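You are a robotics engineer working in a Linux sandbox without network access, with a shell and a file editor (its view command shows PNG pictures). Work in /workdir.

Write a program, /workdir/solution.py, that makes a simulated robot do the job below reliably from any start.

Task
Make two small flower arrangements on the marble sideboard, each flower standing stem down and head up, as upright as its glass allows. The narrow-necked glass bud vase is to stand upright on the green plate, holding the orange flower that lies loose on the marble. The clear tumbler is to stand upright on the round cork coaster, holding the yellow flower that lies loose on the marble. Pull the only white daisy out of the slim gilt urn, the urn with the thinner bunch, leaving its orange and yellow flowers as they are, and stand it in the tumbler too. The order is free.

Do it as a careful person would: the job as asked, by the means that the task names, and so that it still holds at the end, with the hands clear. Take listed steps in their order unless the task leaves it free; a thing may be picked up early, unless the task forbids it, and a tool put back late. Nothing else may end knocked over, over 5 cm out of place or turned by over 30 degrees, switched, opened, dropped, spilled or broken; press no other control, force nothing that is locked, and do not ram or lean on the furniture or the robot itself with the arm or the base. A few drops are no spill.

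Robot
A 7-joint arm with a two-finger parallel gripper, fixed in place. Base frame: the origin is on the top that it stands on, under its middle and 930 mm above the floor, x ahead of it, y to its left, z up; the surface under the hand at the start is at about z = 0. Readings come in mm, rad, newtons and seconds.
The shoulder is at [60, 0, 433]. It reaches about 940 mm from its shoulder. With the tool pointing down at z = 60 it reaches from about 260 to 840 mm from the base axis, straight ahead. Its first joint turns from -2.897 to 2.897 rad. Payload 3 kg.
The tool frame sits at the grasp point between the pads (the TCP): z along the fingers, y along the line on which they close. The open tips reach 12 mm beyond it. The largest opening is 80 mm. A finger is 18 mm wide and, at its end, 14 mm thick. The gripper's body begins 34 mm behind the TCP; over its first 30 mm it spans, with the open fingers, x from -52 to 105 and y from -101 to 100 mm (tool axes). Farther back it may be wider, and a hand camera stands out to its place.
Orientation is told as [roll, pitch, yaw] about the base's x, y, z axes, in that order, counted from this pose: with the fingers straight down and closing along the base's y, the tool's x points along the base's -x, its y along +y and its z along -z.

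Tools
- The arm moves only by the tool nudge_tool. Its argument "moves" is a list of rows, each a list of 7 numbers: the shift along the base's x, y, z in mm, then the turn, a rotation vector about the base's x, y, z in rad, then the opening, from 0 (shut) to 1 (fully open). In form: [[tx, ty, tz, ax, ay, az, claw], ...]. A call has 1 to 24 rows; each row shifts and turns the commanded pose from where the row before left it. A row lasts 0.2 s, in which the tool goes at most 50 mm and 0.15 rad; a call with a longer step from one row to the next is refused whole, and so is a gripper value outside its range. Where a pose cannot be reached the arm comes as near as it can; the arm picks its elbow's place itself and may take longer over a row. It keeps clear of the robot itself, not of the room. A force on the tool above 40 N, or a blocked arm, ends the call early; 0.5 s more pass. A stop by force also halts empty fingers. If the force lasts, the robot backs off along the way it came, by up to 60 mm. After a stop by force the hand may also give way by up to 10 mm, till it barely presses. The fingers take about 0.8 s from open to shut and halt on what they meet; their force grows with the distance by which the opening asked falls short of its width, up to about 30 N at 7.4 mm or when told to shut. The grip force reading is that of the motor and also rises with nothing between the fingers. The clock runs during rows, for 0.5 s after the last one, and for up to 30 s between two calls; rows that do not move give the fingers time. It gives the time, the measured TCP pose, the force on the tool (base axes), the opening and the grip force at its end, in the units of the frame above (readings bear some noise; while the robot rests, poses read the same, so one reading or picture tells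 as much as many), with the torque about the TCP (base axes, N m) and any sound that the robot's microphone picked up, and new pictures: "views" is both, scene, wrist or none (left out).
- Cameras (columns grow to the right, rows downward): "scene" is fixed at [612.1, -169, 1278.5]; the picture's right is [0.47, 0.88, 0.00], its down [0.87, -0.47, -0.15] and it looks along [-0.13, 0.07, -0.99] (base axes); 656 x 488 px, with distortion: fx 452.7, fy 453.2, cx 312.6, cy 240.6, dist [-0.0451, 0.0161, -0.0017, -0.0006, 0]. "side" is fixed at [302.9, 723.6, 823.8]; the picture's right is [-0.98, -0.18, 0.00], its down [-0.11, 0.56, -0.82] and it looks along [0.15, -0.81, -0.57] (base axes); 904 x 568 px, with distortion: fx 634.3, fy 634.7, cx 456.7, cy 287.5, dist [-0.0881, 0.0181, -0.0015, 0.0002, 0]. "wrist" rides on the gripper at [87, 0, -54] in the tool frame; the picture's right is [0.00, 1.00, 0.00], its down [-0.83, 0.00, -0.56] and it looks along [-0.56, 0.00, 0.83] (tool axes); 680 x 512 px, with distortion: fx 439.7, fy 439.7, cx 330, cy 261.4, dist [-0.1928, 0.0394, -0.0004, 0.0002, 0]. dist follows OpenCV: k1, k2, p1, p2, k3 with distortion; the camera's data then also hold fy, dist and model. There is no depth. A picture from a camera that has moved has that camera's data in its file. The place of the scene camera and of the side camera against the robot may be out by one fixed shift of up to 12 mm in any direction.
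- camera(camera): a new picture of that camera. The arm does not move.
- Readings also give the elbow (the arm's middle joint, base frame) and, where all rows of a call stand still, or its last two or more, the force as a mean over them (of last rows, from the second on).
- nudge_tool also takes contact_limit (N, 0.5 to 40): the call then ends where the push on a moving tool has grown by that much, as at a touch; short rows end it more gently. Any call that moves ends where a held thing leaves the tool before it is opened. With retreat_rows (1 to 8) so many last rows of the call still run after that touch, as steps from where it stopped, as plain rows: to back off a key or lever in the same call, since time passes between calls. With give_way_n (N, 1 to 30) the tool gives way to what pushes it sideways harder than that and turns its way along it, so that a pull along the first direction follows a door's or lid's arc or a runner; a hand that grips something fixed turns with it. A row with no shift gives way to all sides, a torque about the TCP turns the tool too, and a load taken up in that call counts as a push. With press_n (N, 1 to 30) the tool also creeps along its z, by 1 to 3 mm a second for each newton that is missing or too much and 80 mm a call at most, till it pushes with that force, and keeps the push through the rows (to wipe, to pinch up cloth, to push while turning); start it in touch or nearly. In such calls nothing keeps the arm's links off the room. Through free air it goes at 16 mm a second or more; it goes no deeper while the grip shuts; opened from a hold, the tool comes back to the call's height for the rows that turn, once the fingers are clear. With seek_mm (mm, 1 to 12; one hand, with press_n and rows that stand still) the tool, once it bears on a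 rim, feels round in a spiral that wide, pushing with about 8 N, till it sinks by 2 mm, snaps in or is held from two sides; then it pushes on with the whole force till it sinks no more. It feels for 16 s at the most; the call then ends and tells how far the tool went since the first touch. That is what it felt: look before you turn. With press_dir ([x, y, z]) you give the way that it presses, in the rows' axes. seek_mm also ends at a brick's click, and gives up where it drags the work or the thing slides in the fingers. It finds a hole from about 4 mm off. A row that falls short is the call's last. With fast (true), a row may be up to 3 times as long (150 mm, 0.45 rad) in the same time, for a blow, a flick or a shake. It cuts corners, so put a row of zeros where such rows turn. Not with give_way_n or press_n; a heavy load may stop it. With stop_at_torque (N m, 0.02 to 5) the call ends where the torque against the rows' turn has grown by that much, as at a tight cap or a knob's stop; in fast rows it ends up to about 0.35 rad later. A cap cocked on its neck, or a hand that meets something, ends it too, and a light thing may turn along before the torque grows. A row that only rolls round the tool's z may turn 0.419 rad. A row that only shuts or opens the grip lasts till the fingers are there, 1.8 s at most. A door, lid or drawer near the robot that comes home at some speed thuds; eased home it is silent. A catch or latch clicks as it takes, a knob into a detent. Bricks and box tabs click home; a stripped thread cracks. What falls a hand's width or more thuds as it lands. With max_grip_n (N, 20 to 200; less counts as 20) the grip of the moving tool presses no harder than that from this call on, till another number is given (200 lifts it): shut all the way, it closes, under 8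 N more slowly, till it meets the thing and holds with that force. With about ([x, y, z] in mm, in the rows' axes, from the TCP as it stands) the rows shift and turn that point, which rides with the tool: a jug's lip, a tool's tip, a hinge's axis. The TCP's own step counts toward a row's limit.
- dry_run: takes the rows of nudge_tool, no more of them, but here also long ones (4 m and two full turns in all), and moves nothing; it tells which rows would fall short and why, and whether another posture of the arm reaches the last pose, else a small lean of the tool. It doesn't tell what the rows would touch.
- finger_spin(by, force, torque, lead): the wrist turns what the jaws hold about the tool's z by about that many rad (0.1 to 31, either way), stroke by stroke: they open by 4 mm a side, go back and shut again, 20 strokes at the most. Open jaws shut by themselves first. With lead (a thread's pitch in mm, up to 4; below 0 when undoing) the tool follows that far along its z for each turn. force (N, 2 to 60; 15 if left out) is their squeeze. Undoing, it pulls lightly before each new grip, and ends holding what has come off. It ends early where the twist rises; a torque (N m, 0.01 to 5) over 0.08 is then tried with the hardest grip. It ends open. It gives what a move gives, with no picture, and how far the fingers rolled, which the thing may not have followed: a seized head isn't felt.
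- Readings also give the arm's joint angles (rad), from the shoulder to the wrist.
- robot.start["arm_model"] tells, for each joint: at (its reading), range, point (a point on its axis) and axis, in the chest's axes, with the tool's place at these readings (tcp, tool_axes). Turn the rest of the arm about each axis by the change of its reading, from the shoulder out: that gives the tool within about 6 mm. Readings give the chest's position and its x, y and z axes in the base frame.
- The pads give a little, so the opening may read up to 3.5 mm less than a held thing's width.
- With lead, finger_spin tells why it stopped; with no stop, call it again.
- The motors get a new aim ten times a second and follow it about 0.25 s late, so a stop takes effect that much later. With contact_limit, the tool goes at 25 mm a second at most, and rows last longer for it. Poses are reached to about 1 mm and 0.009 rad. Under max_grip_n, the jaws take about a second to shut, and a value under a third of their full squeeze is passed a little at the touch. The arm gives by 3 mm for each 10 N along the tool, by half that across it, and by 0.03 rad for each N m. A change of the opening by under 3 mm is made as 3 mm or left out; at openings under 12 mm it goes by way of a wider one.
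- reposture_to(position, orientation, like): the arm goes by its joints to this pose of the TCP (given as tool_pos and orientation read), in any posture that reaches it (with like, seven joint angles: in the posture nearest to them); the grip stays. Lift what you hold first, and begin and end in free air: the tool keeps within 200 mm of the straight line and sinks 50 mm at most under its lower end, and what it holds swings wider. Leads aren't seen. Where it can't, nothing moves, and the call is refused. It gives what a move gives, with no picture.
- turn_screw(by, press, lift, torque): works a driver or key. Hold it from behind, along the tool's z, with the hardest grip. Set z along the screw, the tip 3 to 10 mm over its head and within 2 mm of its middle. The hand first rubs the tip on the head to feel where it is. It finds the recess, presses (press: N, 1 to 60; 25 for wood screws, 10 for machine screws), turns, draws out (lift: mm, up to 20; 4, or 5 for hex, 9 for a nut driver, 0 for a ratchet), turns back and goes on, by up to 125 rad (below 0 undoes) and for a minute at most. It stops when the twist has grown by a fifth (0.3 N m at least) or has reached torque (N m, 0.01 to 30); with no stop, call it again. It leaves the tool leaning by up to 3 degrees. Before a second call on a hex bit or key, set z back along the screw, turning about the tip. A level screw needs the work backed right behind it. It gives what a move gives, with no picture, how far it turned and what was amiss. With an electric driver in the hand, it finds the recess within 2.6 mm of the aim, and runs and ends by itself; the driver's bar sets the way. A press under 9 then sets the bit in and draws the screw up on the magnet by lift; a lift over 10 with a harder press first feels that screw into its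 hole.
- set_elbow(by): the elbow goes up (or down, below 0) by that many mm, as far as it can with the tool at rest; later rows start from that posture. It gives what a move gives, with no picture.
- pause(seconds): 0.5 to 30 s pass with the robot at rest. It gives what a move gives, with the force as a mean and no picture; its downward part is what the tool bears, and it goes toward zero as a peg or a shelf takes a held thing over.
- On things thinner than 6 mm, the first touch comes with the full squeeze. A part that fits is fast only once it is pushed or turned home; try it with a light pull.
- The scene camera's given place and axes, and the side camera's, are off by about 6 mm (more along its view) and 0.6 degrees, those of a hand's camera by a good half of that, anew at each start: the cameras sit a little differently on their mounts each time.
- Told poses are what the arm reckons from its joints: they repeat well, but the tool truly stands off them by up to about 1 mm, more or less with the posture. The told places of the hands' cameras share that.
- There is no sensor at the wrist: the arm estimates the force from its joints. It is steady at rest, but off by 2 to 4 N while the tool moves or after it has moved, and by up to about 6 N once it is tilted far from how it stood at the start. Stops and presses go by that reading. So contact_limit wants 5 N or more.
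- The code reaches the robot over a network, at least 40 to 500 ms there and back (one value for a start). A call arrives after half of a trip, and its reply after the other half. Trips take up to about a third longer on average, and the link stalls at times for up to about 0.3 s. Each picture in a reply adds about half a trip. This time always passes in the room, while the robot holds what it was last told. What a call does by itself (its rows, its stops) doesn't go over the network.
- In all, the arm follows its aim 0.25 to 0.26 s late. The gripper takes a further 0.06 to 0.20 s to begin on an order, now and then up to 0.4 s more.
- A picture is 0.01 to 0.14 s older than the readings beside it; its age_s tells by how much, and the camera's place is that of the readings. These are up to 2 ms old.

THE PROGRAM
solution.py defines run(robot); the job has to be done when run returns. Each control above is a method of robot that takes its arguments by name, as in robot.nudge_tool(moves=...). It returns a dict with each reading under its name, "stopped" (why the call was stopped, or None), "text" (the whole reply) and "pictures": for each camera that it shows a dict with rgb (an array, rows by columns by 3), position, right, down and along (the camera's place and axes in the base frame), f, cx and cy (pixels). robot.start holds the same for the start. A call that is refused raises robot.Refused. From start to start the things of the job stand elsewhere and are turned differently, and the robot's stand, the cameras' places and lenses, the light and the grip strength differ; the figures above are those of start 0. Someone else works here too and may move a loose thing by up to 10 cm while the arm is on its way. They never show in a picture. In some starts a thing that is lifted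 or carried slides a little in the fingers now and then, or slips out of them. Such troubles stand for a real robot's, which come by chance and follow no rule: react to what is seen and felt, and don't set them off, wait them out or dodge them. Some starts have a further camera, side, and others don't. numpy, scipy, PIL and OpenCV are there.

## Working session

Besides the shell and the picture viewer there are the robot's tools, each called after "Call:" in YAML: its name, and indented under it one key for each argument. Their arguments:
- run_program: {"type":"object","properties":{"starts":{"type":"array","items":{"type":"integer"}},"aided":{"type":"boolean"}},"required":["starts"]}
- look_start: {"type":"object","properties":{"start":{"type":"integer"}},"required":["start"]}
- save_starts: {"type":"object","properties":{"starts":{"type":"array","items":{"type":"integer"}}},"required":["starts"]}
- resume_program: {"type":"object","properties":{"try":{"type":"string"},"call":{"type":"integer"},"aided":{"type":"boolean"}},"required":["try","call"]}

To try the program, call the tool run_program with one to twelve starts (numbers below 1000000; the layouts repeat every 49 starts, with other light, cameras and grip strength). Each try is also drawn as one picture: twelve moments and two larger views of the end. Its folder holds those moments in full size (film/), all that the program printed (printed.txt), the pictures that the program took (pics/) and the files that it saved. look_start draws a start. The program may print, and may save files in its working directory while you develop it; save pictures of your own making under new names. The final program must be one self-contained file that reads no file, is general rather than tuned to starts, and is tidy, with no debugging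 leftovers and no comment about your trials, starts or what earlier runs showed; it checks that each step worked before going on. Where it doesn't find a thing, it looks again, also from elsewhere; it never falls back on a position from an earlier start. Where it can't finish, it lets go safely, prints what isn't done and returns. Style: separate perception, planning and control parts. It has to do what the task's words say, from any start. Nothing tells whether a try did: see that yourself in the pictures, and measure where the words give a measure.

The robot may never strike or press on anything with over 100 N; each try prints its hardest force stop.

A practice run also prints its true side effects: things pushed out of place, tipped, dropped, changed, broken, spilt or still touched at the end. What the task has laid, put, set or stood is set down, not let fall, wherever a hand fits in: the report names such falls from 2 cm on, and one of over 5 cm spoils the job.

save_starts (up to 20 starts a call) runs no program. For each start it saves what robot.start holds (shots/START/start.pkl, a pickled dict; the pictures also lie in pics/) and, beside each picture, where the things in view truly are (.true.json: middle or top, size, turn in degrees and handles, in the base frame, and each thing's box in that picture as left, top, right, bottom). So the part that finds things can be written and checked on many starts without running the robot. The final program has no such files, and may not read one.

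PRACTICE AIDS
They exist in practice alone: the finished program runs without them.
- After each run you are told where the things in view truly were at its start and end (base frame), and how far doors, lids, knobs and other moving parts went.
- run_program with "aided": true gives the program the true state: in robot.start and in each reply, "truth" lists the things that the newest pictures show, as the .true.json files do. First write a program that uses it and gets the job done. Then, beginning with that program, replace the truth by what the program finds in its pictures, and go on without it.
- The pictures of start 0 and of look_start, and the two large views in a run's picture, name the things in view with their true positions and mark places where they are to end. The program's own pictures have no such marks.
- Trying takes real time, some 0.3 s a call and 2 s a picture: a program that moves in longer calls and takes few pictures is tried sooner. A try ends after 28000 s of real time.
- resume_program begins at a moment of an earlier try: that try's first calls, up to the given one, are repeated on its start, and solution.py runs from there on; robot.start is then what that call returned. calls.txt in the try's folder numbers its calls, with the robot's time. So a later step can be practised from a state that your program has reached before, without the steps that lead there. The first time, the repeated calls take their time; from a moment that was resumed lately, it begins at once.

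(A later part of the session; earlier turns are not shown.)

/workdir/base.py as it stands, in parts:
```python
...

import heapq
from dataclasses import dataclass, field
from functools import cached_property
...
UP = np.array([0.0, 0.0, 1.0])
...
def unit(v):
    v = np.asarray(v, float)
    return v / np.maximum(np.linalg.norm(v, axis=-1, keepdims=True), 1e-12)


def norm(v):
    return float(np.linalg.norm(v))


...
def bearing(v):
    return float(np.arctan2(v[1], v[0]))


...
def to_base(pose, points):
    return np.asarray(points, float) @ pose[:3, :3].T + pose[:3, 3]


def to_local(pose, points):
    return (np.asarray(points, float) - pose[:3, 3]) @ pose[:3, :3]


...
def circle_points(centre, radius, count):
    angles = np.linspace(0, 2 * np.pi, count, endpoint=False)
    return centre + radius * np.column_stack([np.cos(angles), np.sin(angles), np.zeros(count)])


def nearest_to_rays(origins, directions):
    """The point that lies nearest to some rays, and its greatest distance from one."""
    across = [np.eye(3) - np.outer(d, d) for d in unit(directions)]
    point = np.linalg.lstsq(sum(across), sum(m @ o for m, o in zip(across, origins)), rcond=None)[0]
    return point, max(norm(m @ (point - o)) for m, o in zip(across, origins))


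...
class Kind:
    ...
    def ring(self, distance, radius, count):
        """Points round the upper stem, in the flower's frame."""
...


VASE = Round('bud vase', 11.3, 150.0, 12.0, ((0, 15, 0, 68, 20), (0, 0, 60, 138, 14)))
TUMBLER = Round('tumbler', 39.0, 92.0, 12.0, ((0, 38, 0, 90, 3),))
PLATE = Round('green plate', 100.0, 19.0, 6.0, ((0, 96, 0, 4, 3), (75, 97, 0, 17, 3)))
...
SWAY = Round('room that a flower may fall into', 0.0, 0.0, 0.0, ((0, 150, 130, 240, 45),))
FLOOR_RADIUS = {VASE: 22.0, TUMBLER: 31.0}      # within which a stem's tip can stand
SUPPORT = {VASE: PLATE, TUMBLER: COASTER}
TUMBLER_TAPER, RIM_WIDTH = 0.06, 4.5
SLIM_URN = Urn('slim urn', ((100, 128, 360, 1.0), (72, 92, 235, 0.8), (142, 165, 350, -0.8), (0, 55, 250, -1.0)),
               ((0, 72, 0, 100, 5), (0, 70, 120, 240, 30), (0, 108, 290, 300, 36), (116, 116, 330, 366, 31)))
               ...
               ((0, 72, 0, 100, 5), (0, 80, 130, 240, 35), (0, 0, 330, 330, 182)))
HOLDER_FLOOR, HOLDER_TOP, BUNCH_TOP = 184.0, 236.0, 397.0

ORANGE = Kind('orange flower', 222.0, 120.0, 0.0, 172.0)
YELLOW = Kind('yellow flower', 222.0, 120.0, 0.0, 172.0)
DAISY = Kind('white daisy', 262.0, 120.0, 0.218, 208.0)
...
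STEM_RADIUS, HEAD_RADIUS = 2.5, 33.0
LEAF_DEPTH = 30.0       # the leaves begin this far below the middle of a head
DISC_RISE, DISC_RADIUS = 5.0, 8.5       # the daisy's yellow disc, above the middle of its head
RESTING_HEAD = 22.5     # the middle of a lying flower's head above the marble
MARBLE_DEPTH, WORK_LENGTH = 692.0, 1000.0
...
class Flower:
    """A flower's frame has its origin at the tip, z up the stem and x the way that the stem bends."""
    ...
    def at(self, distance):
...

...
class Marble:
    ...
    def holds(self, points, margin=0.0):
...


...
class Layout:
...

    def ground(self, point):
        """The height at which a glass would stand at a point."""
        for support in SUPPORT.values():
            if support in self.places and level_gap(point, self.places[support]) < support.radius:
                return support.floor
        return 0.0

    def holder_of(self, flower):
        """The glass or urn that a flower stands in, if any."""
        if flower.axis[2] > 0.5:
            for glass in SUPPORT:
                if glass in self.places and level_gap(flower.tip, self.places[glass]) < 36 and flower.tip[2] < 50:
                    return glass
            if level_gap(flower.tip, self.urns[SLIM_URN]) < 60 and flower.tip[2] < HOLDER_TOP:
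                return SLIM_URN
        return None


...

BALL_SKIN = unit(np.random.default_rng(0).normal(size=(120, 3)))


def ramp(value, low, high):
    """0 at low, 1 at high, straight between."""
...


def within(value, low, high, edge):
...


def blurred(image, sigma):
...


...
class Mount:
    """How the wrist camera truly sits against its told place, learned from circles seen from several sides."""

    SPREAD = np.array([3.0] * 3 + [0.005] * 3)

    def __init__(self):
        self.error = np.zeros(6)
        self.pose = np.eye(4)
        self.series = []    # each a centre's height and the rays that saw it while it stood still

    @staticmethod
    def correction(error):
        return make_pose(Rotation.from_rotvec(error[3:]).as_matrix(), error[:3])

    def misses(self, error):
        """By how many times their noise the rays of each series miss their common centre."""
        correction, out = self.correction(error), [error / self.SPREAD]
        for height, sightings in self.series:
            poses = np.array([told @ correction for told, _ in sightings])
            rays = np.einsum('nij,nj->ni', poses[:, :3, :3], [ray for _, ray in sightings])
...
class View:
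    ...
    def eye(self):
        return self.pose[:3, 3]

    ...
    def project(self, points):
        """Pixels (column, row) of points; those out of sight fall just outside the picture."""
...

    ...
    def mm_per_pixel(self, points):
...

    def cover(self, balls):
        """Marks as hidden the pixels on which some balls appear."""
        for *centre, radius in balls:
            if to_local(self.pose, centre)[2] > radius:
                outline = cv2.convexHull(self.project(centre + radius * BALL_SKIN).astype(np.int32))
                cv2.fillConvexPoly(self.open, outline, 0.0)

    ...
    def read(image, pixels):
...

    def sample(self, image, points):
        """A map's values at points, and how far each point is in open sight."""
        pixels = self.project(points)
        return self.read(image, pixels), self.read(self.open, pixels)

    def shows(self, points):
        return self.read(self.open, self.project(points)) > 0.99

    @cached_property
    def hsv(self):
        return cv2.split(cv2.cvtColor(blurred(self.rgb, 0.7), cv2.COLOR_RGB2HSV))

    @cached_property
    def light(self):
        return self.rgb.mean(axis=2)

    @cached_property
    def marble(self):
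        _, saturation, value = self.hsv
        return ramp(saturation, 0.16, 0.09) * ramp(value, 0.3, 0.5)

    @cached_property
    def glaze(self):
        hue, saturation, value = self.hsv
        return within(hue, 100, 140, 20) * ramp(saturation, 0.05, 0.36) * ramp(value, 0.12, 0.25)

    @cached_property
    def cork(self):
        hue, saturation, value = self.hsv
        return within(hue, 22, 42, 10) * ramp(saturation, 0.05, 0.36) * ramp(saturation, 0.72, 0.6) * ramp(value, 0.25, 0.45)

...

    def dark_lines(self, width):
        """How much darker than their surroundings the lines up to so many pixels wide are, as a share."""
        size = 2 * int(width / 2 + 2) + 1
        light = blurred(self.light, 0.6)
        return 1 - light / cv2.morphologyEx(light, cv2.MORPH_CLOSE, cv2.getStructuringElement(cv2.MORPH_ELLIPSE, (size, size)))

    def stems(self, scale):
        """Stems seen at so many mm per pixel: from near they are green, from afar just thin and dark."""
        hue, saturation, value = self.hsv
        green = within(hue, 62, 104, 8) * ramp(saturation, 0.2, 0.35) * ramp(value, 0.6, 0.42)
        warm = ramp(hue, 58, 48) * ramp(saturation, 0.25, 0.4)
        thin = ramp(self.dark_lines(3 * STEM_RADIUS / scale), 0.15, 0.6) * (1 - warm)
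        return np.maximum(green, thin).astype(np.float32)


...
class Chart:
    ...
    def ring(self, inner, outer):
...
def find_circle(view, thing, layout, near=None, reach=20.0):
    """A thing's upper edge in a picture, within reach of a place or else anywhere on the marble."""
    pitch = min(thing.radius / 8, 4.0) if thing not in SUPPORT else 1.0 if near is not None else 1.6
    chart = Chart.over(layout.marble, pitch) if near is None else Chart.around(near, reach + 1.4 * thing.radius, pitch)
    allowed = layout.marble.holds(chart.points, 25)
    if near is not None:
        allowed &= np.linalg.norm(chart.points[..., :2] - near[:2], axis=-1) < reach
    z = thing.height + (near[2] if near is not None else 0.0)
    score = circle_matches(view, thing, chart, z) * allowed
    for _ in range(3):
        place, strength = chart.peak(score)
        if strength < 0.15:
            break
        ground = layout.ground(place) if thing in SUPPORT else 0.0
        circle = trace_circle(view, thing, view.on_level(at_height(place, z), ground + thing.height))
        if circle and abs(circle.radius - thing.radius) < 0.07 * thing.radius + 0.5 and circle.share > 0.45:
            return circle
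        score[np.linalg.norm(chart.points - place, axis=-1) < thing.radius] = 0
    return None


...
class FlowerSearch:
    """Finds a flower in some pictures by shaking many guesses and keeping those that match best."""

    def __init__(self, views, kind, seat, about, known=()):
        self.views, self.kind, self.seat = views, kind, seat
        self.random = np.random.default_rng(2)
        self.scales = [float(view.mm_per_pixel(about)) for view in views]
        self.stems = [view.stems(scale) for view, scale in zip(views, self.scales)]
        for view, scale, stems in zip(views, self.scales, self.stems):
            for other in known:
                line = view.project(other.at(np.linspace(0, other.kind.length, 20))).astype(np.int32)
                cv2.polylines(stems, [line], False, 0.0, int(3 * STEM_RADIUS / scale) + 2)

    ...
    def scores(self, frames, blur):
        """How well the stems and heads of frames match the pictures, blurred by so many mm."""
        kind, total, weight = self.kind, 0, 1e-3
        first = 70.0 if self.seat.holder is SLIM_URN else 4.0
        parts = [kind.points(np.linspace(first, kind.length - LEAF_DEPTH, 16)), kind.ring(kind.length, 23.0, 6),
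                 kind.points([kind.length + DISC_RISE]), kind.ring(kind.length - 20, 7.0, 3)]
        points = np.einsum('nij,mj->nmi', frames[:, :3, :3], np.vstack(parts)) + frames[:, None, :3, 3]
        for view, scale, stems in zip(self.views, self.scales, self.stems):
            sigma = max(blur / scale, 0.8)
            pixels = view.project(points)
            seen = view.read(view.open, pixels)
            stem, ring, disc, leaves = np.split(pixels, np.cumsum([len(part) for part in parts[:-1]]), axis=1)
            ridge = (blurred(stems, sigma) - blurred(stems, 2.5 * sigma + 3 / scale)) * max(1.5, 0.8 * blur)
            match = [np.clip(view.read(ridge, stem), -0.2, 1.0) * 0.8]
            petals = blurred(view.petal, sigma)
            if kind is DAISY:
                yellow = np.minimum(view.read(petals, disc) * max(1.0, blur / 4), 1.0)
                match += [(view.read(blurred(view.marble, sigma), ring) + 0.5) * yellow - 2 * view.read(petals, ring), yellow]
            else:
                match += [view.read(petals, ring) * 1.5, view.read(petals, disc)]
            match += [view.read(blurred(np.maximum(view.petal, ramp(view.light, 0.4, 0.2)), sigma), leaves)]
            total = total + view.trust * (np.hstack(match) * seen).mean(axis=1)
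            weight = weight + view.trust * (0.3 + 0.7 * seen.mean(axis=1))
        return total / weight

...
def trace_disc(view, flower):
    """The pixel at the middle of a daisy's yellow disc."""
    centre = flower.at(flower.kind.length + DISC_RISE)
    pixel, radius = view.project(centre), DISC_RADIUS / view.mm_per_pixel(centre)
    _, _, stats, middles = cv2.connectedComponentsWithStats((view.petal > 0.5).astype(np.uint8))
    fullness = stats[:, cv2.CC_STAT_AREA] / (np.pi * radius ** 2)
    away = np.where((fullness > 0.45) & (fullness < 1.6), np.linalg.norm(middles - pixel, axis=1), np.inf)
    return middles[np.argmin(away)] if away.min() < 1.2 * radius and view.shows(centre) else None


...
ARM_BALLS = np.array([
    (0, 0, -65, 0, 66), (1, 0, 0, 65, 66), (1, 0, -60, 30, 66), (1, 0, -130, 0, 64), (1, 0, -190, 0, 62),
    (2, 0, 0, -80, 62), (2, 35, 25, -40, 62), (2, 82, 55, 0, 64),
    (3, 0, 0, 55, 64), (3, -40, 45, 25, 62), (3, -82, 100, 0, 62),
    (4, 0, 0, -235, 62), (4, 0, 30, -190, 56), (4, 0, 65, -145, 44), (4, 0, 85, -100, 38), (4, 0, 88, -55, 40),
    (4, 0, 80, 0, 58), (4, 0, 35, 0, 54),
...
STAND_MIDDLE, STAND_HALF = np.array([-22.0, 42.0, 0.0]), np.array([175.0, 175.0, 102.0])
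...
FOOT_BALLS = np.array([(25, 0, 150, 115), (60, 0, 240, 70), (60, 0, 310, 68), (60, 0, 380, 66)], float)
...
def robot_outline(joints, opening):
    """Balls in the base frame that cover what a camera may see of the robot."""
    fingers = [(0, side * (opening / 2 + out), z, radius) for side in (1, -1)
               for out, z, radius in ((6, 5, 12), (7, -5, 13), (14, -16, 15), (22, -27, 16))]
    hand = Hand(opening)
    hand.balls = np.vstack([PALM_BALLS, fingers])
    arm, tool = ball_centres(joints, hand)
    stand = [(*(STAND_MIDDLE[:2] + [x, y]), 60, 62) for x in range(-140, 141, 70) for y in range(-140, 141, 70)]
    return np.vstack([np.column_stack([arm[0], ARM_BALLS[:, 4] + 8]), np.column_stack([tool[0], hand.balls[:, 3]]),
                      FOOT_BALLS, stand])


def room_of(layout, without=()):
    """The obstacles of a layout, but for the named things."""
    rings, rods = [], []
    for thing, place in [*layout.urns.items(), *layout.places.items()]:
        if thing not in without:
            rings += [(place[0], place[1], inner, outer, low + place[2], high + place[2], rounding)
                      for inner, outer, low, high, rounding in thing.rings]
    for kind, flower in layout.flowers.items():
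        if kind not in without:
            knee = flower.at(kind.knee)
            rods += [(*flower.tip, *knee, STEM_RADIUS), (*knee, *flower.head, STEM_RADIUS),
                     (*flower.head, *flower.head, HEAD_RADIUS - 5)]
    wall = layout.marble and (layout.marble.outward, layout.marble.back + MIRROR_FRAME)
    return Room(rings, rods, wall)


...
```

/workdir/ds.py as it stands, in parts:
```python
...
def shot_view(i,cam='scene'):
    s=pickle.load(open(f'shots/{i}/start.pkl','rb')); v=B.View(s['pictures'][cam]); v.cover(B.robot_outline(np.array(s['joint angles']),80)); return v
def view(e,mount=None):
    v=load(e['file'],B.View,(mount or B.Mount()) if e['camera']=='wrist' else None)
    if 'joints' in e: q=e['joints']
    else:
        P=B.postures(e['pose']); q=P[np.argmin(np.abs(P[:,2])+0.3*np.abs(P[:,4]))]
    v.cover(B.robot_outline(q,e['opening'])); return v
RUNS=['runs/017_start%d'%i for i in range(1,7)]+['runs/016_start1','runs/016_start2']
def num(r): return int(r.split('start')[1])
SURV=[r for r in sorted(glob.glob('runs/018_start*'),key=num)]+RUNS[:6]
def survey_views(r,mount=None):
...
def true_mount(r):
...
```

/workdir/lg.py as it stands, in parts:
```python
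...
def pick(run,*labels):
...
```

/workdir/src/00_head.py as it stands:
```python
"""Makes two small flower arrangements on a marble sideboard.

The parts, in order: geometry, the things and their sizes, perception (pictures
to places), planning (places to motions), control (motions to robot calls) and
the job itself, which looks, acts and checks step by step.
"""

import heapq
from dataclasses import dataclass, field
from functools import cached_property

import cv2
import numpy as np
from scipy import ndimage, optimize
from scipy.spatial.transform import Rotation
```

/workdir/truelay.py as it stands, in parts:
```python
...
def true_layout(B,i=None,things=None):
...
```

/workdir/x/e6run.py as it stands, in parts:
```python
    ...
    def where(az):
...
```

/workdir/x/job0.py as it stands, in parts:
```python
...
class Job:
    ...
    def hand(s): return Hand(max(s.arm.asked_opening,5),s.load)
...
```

View /workdir/v/a.png

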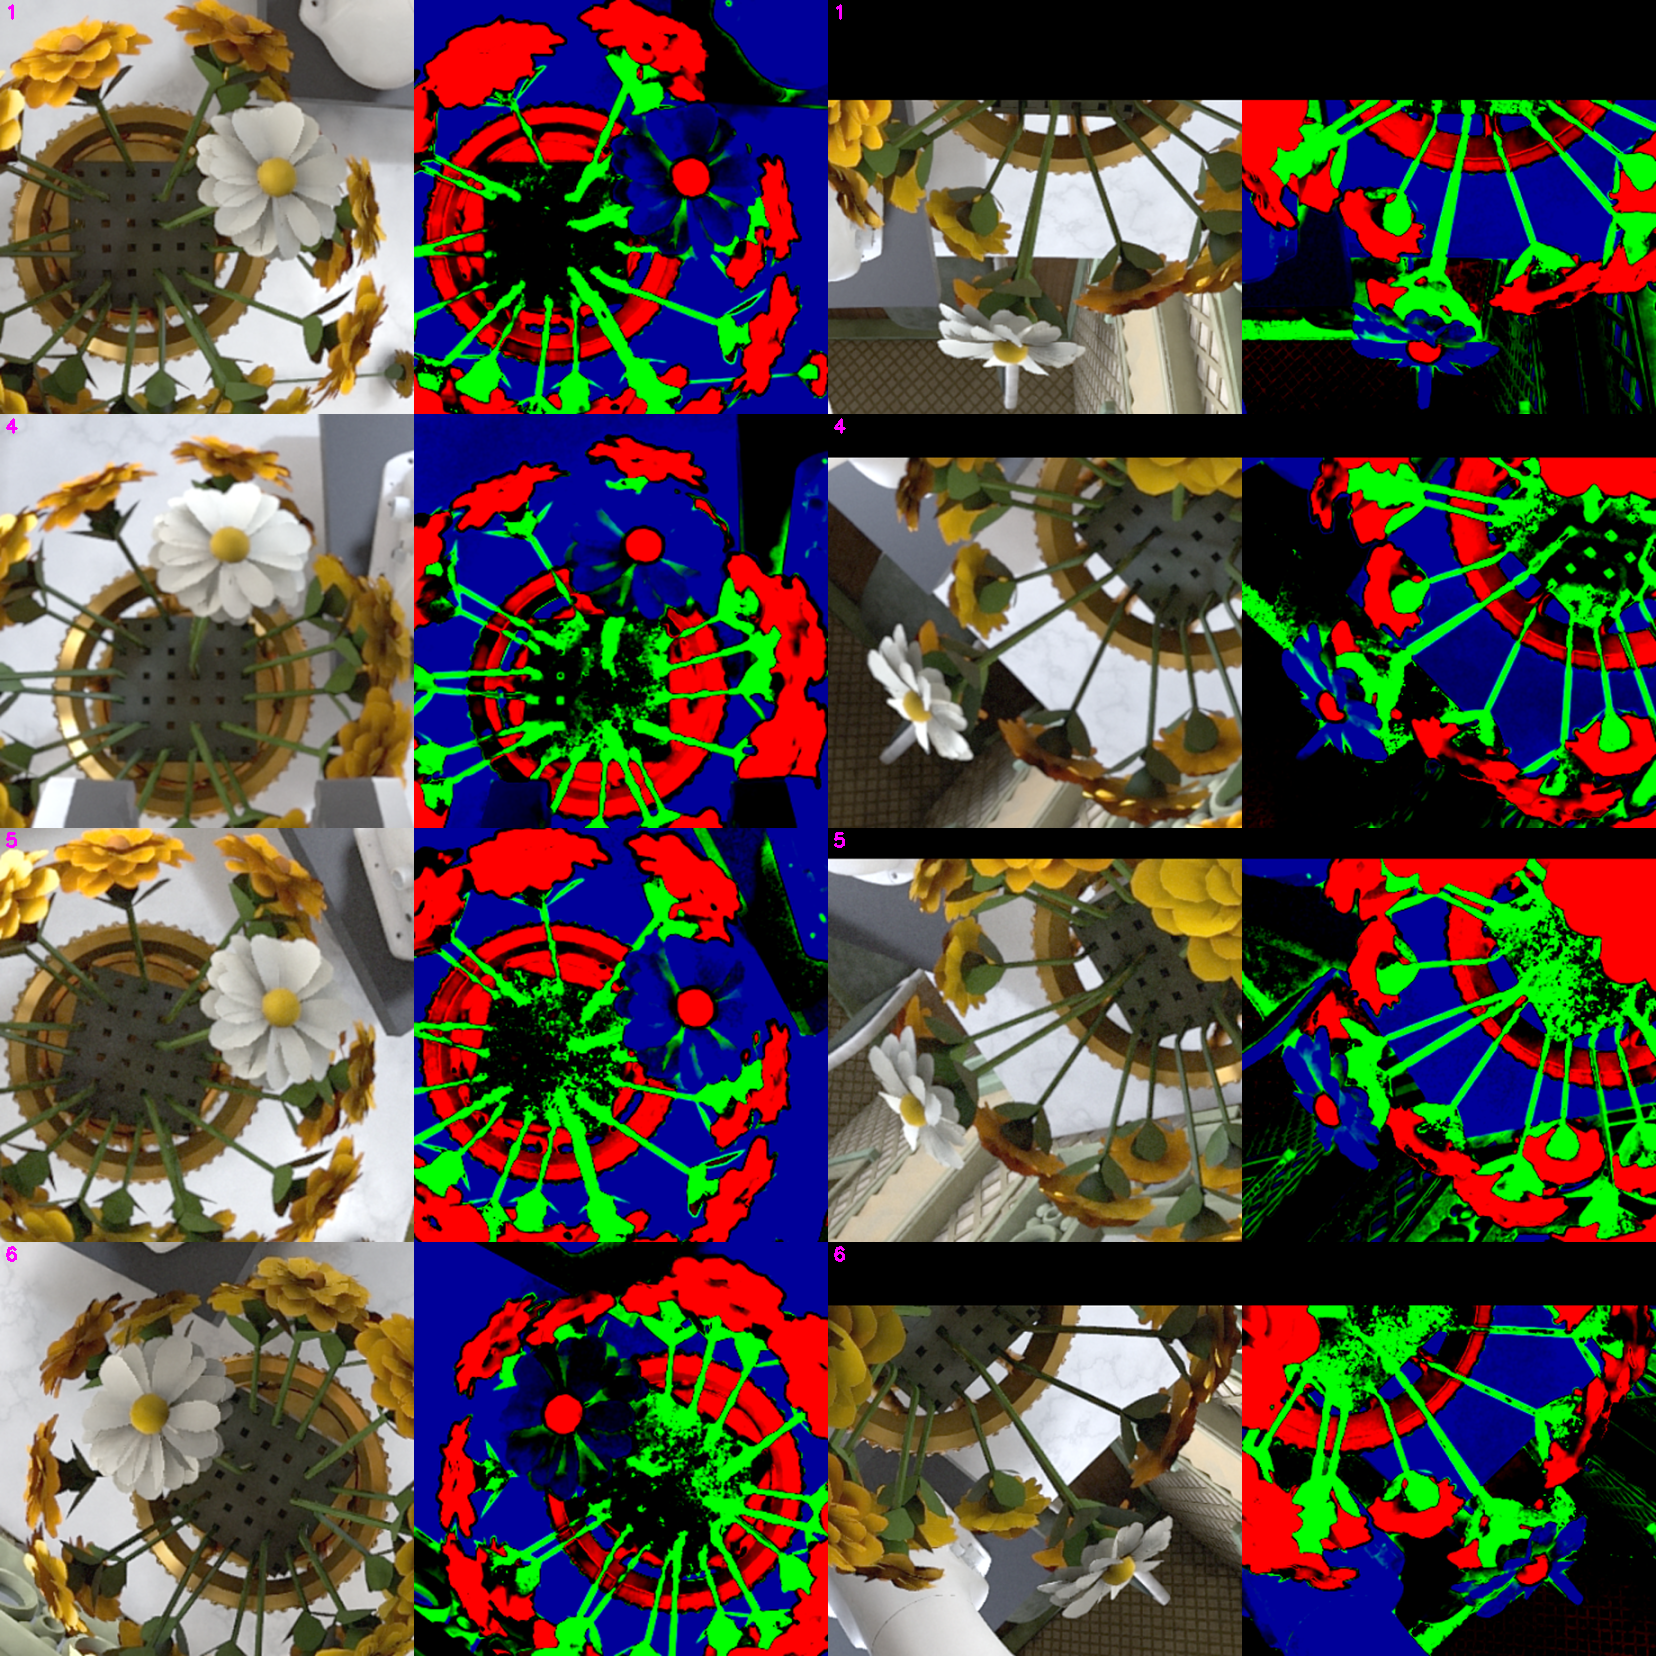

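```bash
cd /workdir && python3 - <<'E'
p='/workdir/src/20_camera.py'; s=open(p).read()
a=s.index('    def cover(self, balls):'); b=s.index('    @staticmethod\n    def read')
s=s[:a]+'''    def without(self, bodies):
        """The same view, with the pixels hidden on which some convex bodies (sets of points) appear."""
        view = copy.copy(self)
        view.open = self.open.copy()
        for points in bodies:
            ahead = points[to_local(self.pose, points)[:, 2] > 15]
            if len(ahead) > len(points) / 2:
                cv2.fillConvexPoly(view.open, cv2.convexHull(self.project(ahead).astype(np.int32)), 0.0)
        return view

'''+s[b:]
s=s.replace('''BALL_SKIN = unit(np.random.default_rng(0).normal(size=(120, 3)))


''','')
s=s.replace('''    def dark_lines(self, width):''','''    @cached_property
    def discs(self):
        """The middles of daisies, yellow spots amid white: column, row and radius in pixels."""
        hue, saturation, value = self.hsv
        count, _, stats, middles = cv2.connectedComponentsWithStats(((self.petal > 0.5) & (hue > 33)).astype(np.uint8))
        white, found = ramp(saturation, 0.3, 0.2) * ramp(value, 0.15, 0.3), []
        for (_, _, width, height, area), middle in zip(stats[1:], middles[1:]):
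            radius = max(width, height) / 2
            if area > 12 and area > 1.2 * radius ** 2:
                around = np.sort(self.read(white, middle + circle_points(np.zeros(3), 1.45 * radius + 1.5, 16)[:, :2]))
                if around[2:].mean() > 0.85:
                    found.append((*middle, radius))
        return np.array(found).reshape(-1, 3)

    def dark_lines(self, width):''')
s=s.replace("count, _, stats, middles","_, _, stats, middles")
s=s.replace("green = within(hue, 62, 104, 8) * ramp(saturation, 0.2, 0.35) * ramp(value, 0.6, 0.42)","green = within(hue, 62, 104, 8) * ramp(saturation, 0.25, 0.45) * ramp(value, 0.6, 0.42)")
open(p,'w').write(s)
p='/workdir/src/00_head.py'; s=open(p).read()
s=s.replace("import heapq\n","import copy\nimport heapq\n"); open(p,'w').write(s)
p='/workdir/src/10_geometry.py'; s=open(p).read()
s=s.replace('''def nearest_to_rays(''','''def ball_points(centre, radius):
    rings = [circle_points(UP * np.sin(rise), np.cos(rise), 16) for rise in np.linspace(-1.3, 1.3, 7)]
    return centre + radius * np.vstack(rings)


def nearest_to_rays(''')
open(p,'w').write(s)
p='/workdir/src/32_room.py'; s=open(p).read()
s=s.replace('"""Balls in the base frame that cover what a camera may see of the robot."""','"""Convex bodies that cover what a camera may see of the robot."""')
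a=s.index("    stand = [(*(STAND_MIDDLE"); b=s.index("def room_of")
s=s[:a]+'''    balls = np.vstack([np.column_stack([arm[0], ARM_BALLS[:, 4] + 8]), np.column_stack([tool[0], hand.balls[:, 3]]), FOOT_BALLS])
    stand = STAND_MIDDLE + (STAND_HALF + 8) * [(x, y, z) for x in np.linspace(-1, 1, 5) for y in np.linspace(-1, 1, 5) for z in (0, 1)]
    return [ball_points(ball[:3], ball[3]) for ball in balls] + [stand]


def urn_outlines(layout):
    return [np.vstack([ball_points(centre, rounding) for z in (low, high) for centre in circle_points(place + UP * z, outer, 16)])
            for urn, place in layout.urns.items() for _, outer, low, high, rounding in urn.rings]


'''+s[b:]
open(p,'w').write(s)
p='/workdir/ds.py'; s=open(p).read()
s=s.replace("v.cover(B.robot_outline(np.array(s['joint angles']),80)); return v","return v.without(B.robot_outline(np.array(s['joint angles']),80))").replace("v.cover(B.robot_outline(q,e['opening'])); return v","return v.without(B.robot_outline(q,e['opening']))")
open(p,'w').write(s)
E
cat > src/24_flowers.py <<'E'
# =============================================================================
# Perception: flowers
# =============================================================================

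class FlowerSearch:
    """Finds a flower in some pictures by shaking many guesses and keeping those that match best.

    The flower stands in a holder (a glass or the slim urn) or, with none, lies on the marble.
    """

    def __init__(self, views, layout, kind, holder, about, known=()):
        self.views, self.layout, self.kind, self.holder = views, layout, kind, holder
        self.random = np.random.default_rng(2)
        self.scales = [float(view.mm_per_pixel(about)) for view in views]
        self.stems = [view.stems(scale) for view, scale in zip(views, self.scales)]
        for view, scale, stems in zip(views, self.scales, self.stems):
            for other in known:
                line = view.project(other.at(np.linspace(0, other.kind.length, 20))).astype(np.int32)
                cv2.polylines(stems, [line], False, 0.0, int(2.6 * STEM_RADIUS / scale) + 2)

    def settle(self, tips, axes, bends):
        """Frames (n, 4, 4) as near to the given tips, stems and bends as the flower can rest."""
        layout, kind = self.layout, self.kind
        if self.holder is None:
            bow, _, span = kind.points(kind.length)
            axes = unit(axes * [1, 1, 0])
            bends = unit(bends - axes * (axes * bends).sum(axis=1, keepdims=True))
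            low, high = layout.surface(tips) + STEM_RADIUS, layout.surface(tips + axes * span) + RESTING_HEAD
            rise = np.maximum(high - low - bow * bends[:, 2], 0) / span
            tips, axes = np.column_stack([tips[:, :2], low]), axes * np.sqrt(1 - rise[:, None] ** 2) + UP * rise[:, None]
        else:
            floor, radius = layout.floor_of(self.holder)
            out = (tips - floor) * [1, 1, 0]
            tips = floor + unit(out) * np.minimum(np.linalg.norm(out, axis=1, keepdims=True), radius)
            if self.holder is SLIM_URN:
                axes = unit(UP + HOLDER_PLAY * unit(bends * [1, 1, 0]))
        frames = np.tile(np.eye(4), (len(tips), 1, 1))
        across = unit(np.cross(axes, bends))
        frames[:, :3] = np.stack([np.cross(across, axes), across, axes, tips], axis=-1)
        return frames

    def guesses(self, count=12000):
        """Random ways to stand in the holder, mostly against its rim."""
        (floor, radius), random = self.layout.floor_of(self.holder), self.random
        tips, tops, bends = (unit(random.normal(size=(count, 3)) * [1, 1, 0]) for _ in range(3))
        tips = floor + tips * radius * random.random((count, 1)) ** 0.4
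        if self.holder is SLIM_URN:
            return self.settle(tips, tops, bends)
        tops *= (self.holder.radius - 4) * random.random((count, 1)) ** 0.15
        return self.settle(tips, unit(floor + tops + UP * (self.holder.height - self.holder.floor) - tips), bends)

    def lying_guesses(self, count=60000):
        """Random ways to lie along lines through pairs of stem pixels on the marble."""
        spots = [np.zeros((0, 3))]
        for view, stems in zip(self.views, self.stems):
            rays = view.rays(np.argwhere(stems * view.open > 0.6)[::2, ::-1])
            rays = rays[rays[:, 2] < -0.2]
            spots.append(view.eye + rays * (10 - view.eye[2]) / rays[:, 2:])
        spots = np.vstack(spots)
        spots = spots[self.layout.marble.holds(spots, 5) & (np.linalg.norm(spots, axis=1) < WORK_LENGTH)]
        first, second = spots[self.random.integers(len(spots), size=(2, count))] if len(spots) else np.zeros((2, 1, 3))
        spare = self.kind.length - LEAF_DEPTH - np.linalg.norm(second - first, axis=1)
        keep = np.flatnonzero((spare > 0) & (spare < 130))[:12000]
        axes = unit(second - first)[keep]
        tips = first[keep] - axes * (spare[keep] * self.random.random(len(keep)))[:, None]
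        return self.settle(tips, axes, self.random.normal(size=axes.shape))

    def shaken(self, frames, spread, copies):
        frames = np.repeat(frames, copies, axis=0)
        shake = self.random.normal(size=(4, len(frames), 3)) * spread * self.random.random((len(frames), 1))
        axes, pivot = frames[:, :3, 2], self.kind.points(self.kind.length)
        bends = frames[:, :3, 0] + shake[2] / 8
        rolled = self.settle(frames[:, :3, 3], axes, bends)
        tips = frames[:, :3, 3] + (frames[:, :3, :3] - rolled[:, :3, :3]) @ pivot * (self.holder is SLIM_URN)
        tips += shake[0] + axes * shake[3][:, :1] * 2 * (self.holder is None)
        return self.settle(tips, unit(axes * 170 + shake[1] - shake[0]), bends)

    def matches(self, frames, blur):
        """How well the stems, heads and tips of frames match the pictures, blurred by so many mm."""
        kind, total, weight = self.kind, 0, 1e-3
        first = 100.0 if self.holder is SLIM_URN else 4.0
        parts = [kind.points(np.linspace(first, kind.length - LEAF_DEPTH - 6, 18)),
                 kind.points([kind.length + DISC_RISE]) if kind is DAISY else kind.ring(kind.length, 22.0, 6),
                 kind.ring(kind.length - 18, 7.0, 3), kind.points(np.array([1.0, -1.0]) * max(blur, 2.0))]
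        points = np.einsum('nij,mj->nmi', frames[:, :3, :3], np.vstack(parts)) + frames[:, None, :3, 3]
        cuts = np.cumsum([len(part) for part in parts[:-1]])
        for view, scale, stems in zip(self.views, self.scales, self.stems):
            sigma = max(blur, 2.0, 0.9 * scale)
            pixels = view.project(points)
            stem, head, leaves, tip = np.split(pixels, cuts, axis=1)
            soft = blurred(stems, sigma / scale)
            on_stem = np.tanh(view.read(soft - blurred(stems, (2.5 * sigma + 3) / scale), stem) * (0.35 + 0.75 * sigma)) / 0.76
            if kind is DAISY:
                discs = view.discs[np.abs(np.log(view.discs[:, 2] * scale / DISC_RADIUS)) < 0.7]
                away = np.linalg.norm(head[:, :, None] - discs[:, :2], axis=-1).min(axis=-1, initial=1e3) * scale
                on_head = 1 / (1 + (away / (1.5 * sigma)) ** 2)
            else:
                on_head = view.read(blurred(view.petal, max(blur, 4.0) / scale), head)
            on_leaves = view.read(blurred(np.maximum(view.petal, ramp(view.light, 0.45, 0.25)), 4.0 / scale), leaves)
            on_tip = view.read(soft, tip) * [1, -1] * max(1.0, 0.45 * sigma) * 2
            seen = np.split(view.read(view.open, pixels), cuts, axis=1)
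            seen[3] = seen[3].min(axis=1, keepdims=True)
            total = total + view.trust * np.array([(on * part).mean(axis=1) for on, part in zip((on_stem, on_head, on_leaves, on_tip), seen)])
            weight = weight + view.trust * np.array([0.2 + 0.8 * part.mean(axis=1) for part in seen])
        return total / weight

    def scores(self, frames, blur):
        weights = [1.0, 0.3, 0.15, 0.25] if self.holder is None else [1.0, 0.7, 0.0, 0.0]
        scores = weights @ self.matches(frames, blur)
        if self.holder is SLIM_URN:     # its stems bend away from its axis
            out = unit((frames[:, :3] @ [*self.kind.points(self.kind.length), 1] - self.layout.urns[SLIM_URN]) * [1, 1, 0])
            scores -= 3 * (1 - (out * frames[:, :3, 0]).sum(axis=1))
        return scores

    def best(self, frames, widest=7.0):
        """The best flower that comes of some first guesses, and how well its stem and its head match."""
        if not len(frames):
            return None, 0.0, 0.0
        for blur in (7.0, 5.0, 3.5, 2.5, 1.6, 1.0, 0.5):
            if blur <= widest:
                kept = frames[np.argsort(-self.scores(frames, blur))[:int(20 + 15 * blur)]]
                frames = np.concatenate([kept, self.shaken(kept, blur, 1500 // len(kept))])
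        frame = frames[np.argmax(self.scores(frames, 0.5))]
        stem, head = self.matches(frame[None], 0.5)[:2, 0]
        return Flower(self.kind, frame), float(stem), float(head)

    def refined(self, flower, spread):
        return self.best(self.shaken(flower.frame[None], spread, 4000), max(spread / 2, 2.5))


def petal_hue(views, flower):
    """The hue of a marigold's petals in the picture that shows most of them, and their area in square mm."""
    hue, most = 0.0, 0.0
    for view in views:
        spot = np.zeros(view.open.shape, np.uint8)
        cv2.fillConvexPoly(spot, cv2.convexHull(view.project(ball_points(flower.head, HEAD_RADIUS)).astype(np.int32)), 1)
        petals = spot * view.open * view.petal > 0.9
        area = petals.sum() * view.mm_per_pixel(flower.head) ** 2 * view.trust
        if area > most:
            hue, most = float(np.median(view.hsv[0][petals])), area
    return hue, most


E
python3 - <<'E'
p='/workdir/src/15_things.py'; s=open(p).read()
s=s.replace("FLOOR_RADIUS = {VASE: 22.0, TUMBLER: 31.0}      # within which a stem's tip can stand\n","")
s=s.replace("HOLDER_FLOOR, HOLDER_TOP, BUNCH_TOP = 184.0, 236.0, 397.0\n","HOLDER_FLOOR, HOLDER_TOP, BUNCH_TOP = 184.0, 236.0, 397.0\nHOLDER_PLAY = 0.016     # the lean of a stem in its hole of the urn's holder\n")
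a=s.index('    def ground(self, point):'); b=s.index('    def holder_of')
s=s[:a]+'''    def surface(self, points):
        """The height of the marble, the coaster or the plate under some points."""
        heights = np.zeros(np.shape(points)[:-1])
        for support in SUPPORT.values():
            if support in self.places:
                out = np.linalg.norm((points - self.places[support])[..., :2], axis=-1) / support.radius
                heights = np.where(out < 1, np.interp(out, [0.65, 1], [support.floor, support.height]), heights)
        return heights

    def floor_of(self, holder):
        """The middle and the radius of the floor on which stems stand in a glass or urn."""
        if holder is SLIM_URN:
            return self.urns[holder] + UP * HOLDER_FLOOR, 45.0
        return self.places[holder] + UP * holder.floor, 31.0 if holder is TUMBLER else 24.0

'''+s[b:]
open(p,'w').write(s)
p='/workdir/src/22_rounds.py'; s=open(p).read()
s=s.replace("ground = layout.ground(place) if thing in SUPPORT else 0.0","ground = min(layout.surface(place), PLATE.floor) if thing in SUPPORT else 0.0")
open(p,'w').write(s)
E
cat src/[0-4]*.py > base.py
cat > t.py <<'E'
from ds import *
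for r in [RUNS[k] for k in (0,1,3,4,5,6,7)]+SURV[:12]:
    L,F=true_layout(B,num(r)); d=L.flowers[B.DAISY]; M=true_mount(r) if r in RUNS else B.Mount()
    L.urns[B.SLIM_URN]=B.to_base(F,[31,-31,0])
    def rep(f,a,b): return f'tip {B.to_local(F,f.tip)[:2]} disc {B.to_local(F,f.at(267.))[:2]} az {np.degrees(B.bearing(F[:3,:3].T@f.frame[:3,0])):.0f} {a:.2f} {b:.2f} {time.time()-t:.1f}s'
    t=time.time(); vs=survey_views(r,M); vs=[v for v in vs if v.trust==1]
    S=B.FlowerSearch(vs,L,B.DAISY,B.SLIM_URN,d.head); print(r[5:],'survey',rep(*S.best(S.guesses())),[len(v.discs) for v in vs])
    if r not in RUNS: continue
    vs=[view(lg.pick(r,lab)[0],M) for lab in ('white daisy look0','white daisy look1','white daisy approach')]
    S=B.FlowerSearch(vs[:2],L,B.DAISY,B.SLIM_URN,d.head); R=S.best(S.guesses()); print('           search',rep(*R),[len(v.discs) for v in vs],end=' ')
    rays=[v.rays(v.discs[np.argmin(np.linalg.norm(v.discs[:,:2]-v.project(d.at(267.)),axis=1)),:2]) for v in vs if len(v.discs)]
    p,m=B.nearest_to_rays([v.eye for v in vs if len(v.discs)],rays); print(B.to_local(F,p),round(m,1))
E
python3 t.py
```

```text
017_start1 survey tip [ 54.  -49.9] disc [ 26.2 -27. ] az 141 0.58 0.00 0.6s [2, 5, 2]
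           search tip [ 23.7 -20.4] disc [-3.9  2.8] az 140 0.72 0.84 1.2s [2, 1, 3] [ -4.5   3.3 444.8] 0.5
017_start2 survey tip [58.   1.6] disc [80.3 29.9] az 52 0.33 0.00 0.5s [4, 2, 1]
           search tip [ 22.4 -24.2] disc [-2.9  1.3] az 135 0.64 0.96 1.1s [1, 1, 3] [ -2.8   1.9 447.4] 0.6
017_start4 survey tip [ 56.1 -18.7] disc [83.6  4.6] az 40 0.63 0.00 0.6s [6, 2, 2]
           search tip [ 21.2 -23.1] disc [-4.2  2.5] az 135 0.77 0.99 1.2s [1, 1, 2] [ -4.4   2.2 446.3] 0.7
017_start5 survey tip [56.7  2. ] disc [72.7 34.2] az 64 0.47 0.00 0.5s [4, 2, 1]
           search tip [ 21.6 -21. ] disc [-5.9  2.3] az 140 0.63 0.80 1.1s [3, 1, 3] [ -6.6   3.  444.2] 0.4
017_start6 survey tip [ 65.2 -16.7] disc [92.7  6.5] az 40 0.54 0.00 0.6s [2, 5, 2]
           search tip [ 22.3 -21.7] disc [-3.6  3.2] az 136 0.59 0.99 1.2s [1, 1, 2] [ -3.7   3.1 446.6] 0.6
016_start1 survey tip [ 54.9 -49.8] disc [ 26.6 -27.5] az 142 0.58 0.00 0.6s [2, 4, 2]
           search tip [ 23.9 -20.5] disc [-3.5  2.8] az 140 0.74 0.86 1.2s [2, 1, 4] [ -4.3   3.3 444.8] 0.3
016_start2 survey tip [57.8  2. ] disc [79.8 30.5] az 52 0.33 0.00 0.6s [3, 2, 1]
           search tip [ 22.  -24.4] disc [-3.3  1.2] az 135 0.65 0.95 1.2s [2, 1, 2] [ -3.3   1.7 447.4] 0.6
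018_start0 survey tip [  2.  -62.7] disc [-25.4 -86.1] az -140 0.65 0.00 0.7s [2, 4, 2]
018_start7 survey tip [61.9 -4.7] disc [89. 19.] az 41 0.26 0.00 0.6s [4, 2, 1]
018_start10 survey tip [ 20.7 -24.7] disc [-4.   1.5] az 133 0.01 0.69 0.6s [4, 2, 1]
018_start13 survey tip [59.  3.] disc [70.  37.3] az 72 0.67 0.00 0.6s [4, 3, 2]
018_start14 survey tip [54.9  7.2] disc [70.  39.8] az 65 0.28 0.00 0.6s [4, 2, 1]
018_start17 survey tip [ 64.9 -52.7] disc [ 97.4 -68. ] az -25 0.43 0.00 0.6s [3, 4, 2]
018_start21 survey tip [ 64.  -44.8] disc [ 97.8 -57.2] az -20 0.41 0.00 0.6s [2, 2, 1]
018_start26 survey tip [ 57.8 -42.1] disc [ 91.1 -55.7] az -22 0.49 0.00 0.6s [4, 2, 1]
018_start34 survey tip [ 62.9 -20.4] disc [87.6  5.7] az 47 0.62 0.00 0.7s [4, 3, 2]
018_start42 survey tip [58.7 -1.4] disc [70.7 32.5] az 71 0.63 0.00 0.6s [5, 2, 2]
018_start45 survey tip [ 52.5 -54.8] disc [ 28.4 -28.1] az 132 0.60 0.00 0.6s [4, 1, 2]
018_start52 survey tip [ 23.6 -20.6] disc [-4.2  2.3] az 140 0.20 0.71 0.7s [4, 3, 2]
```

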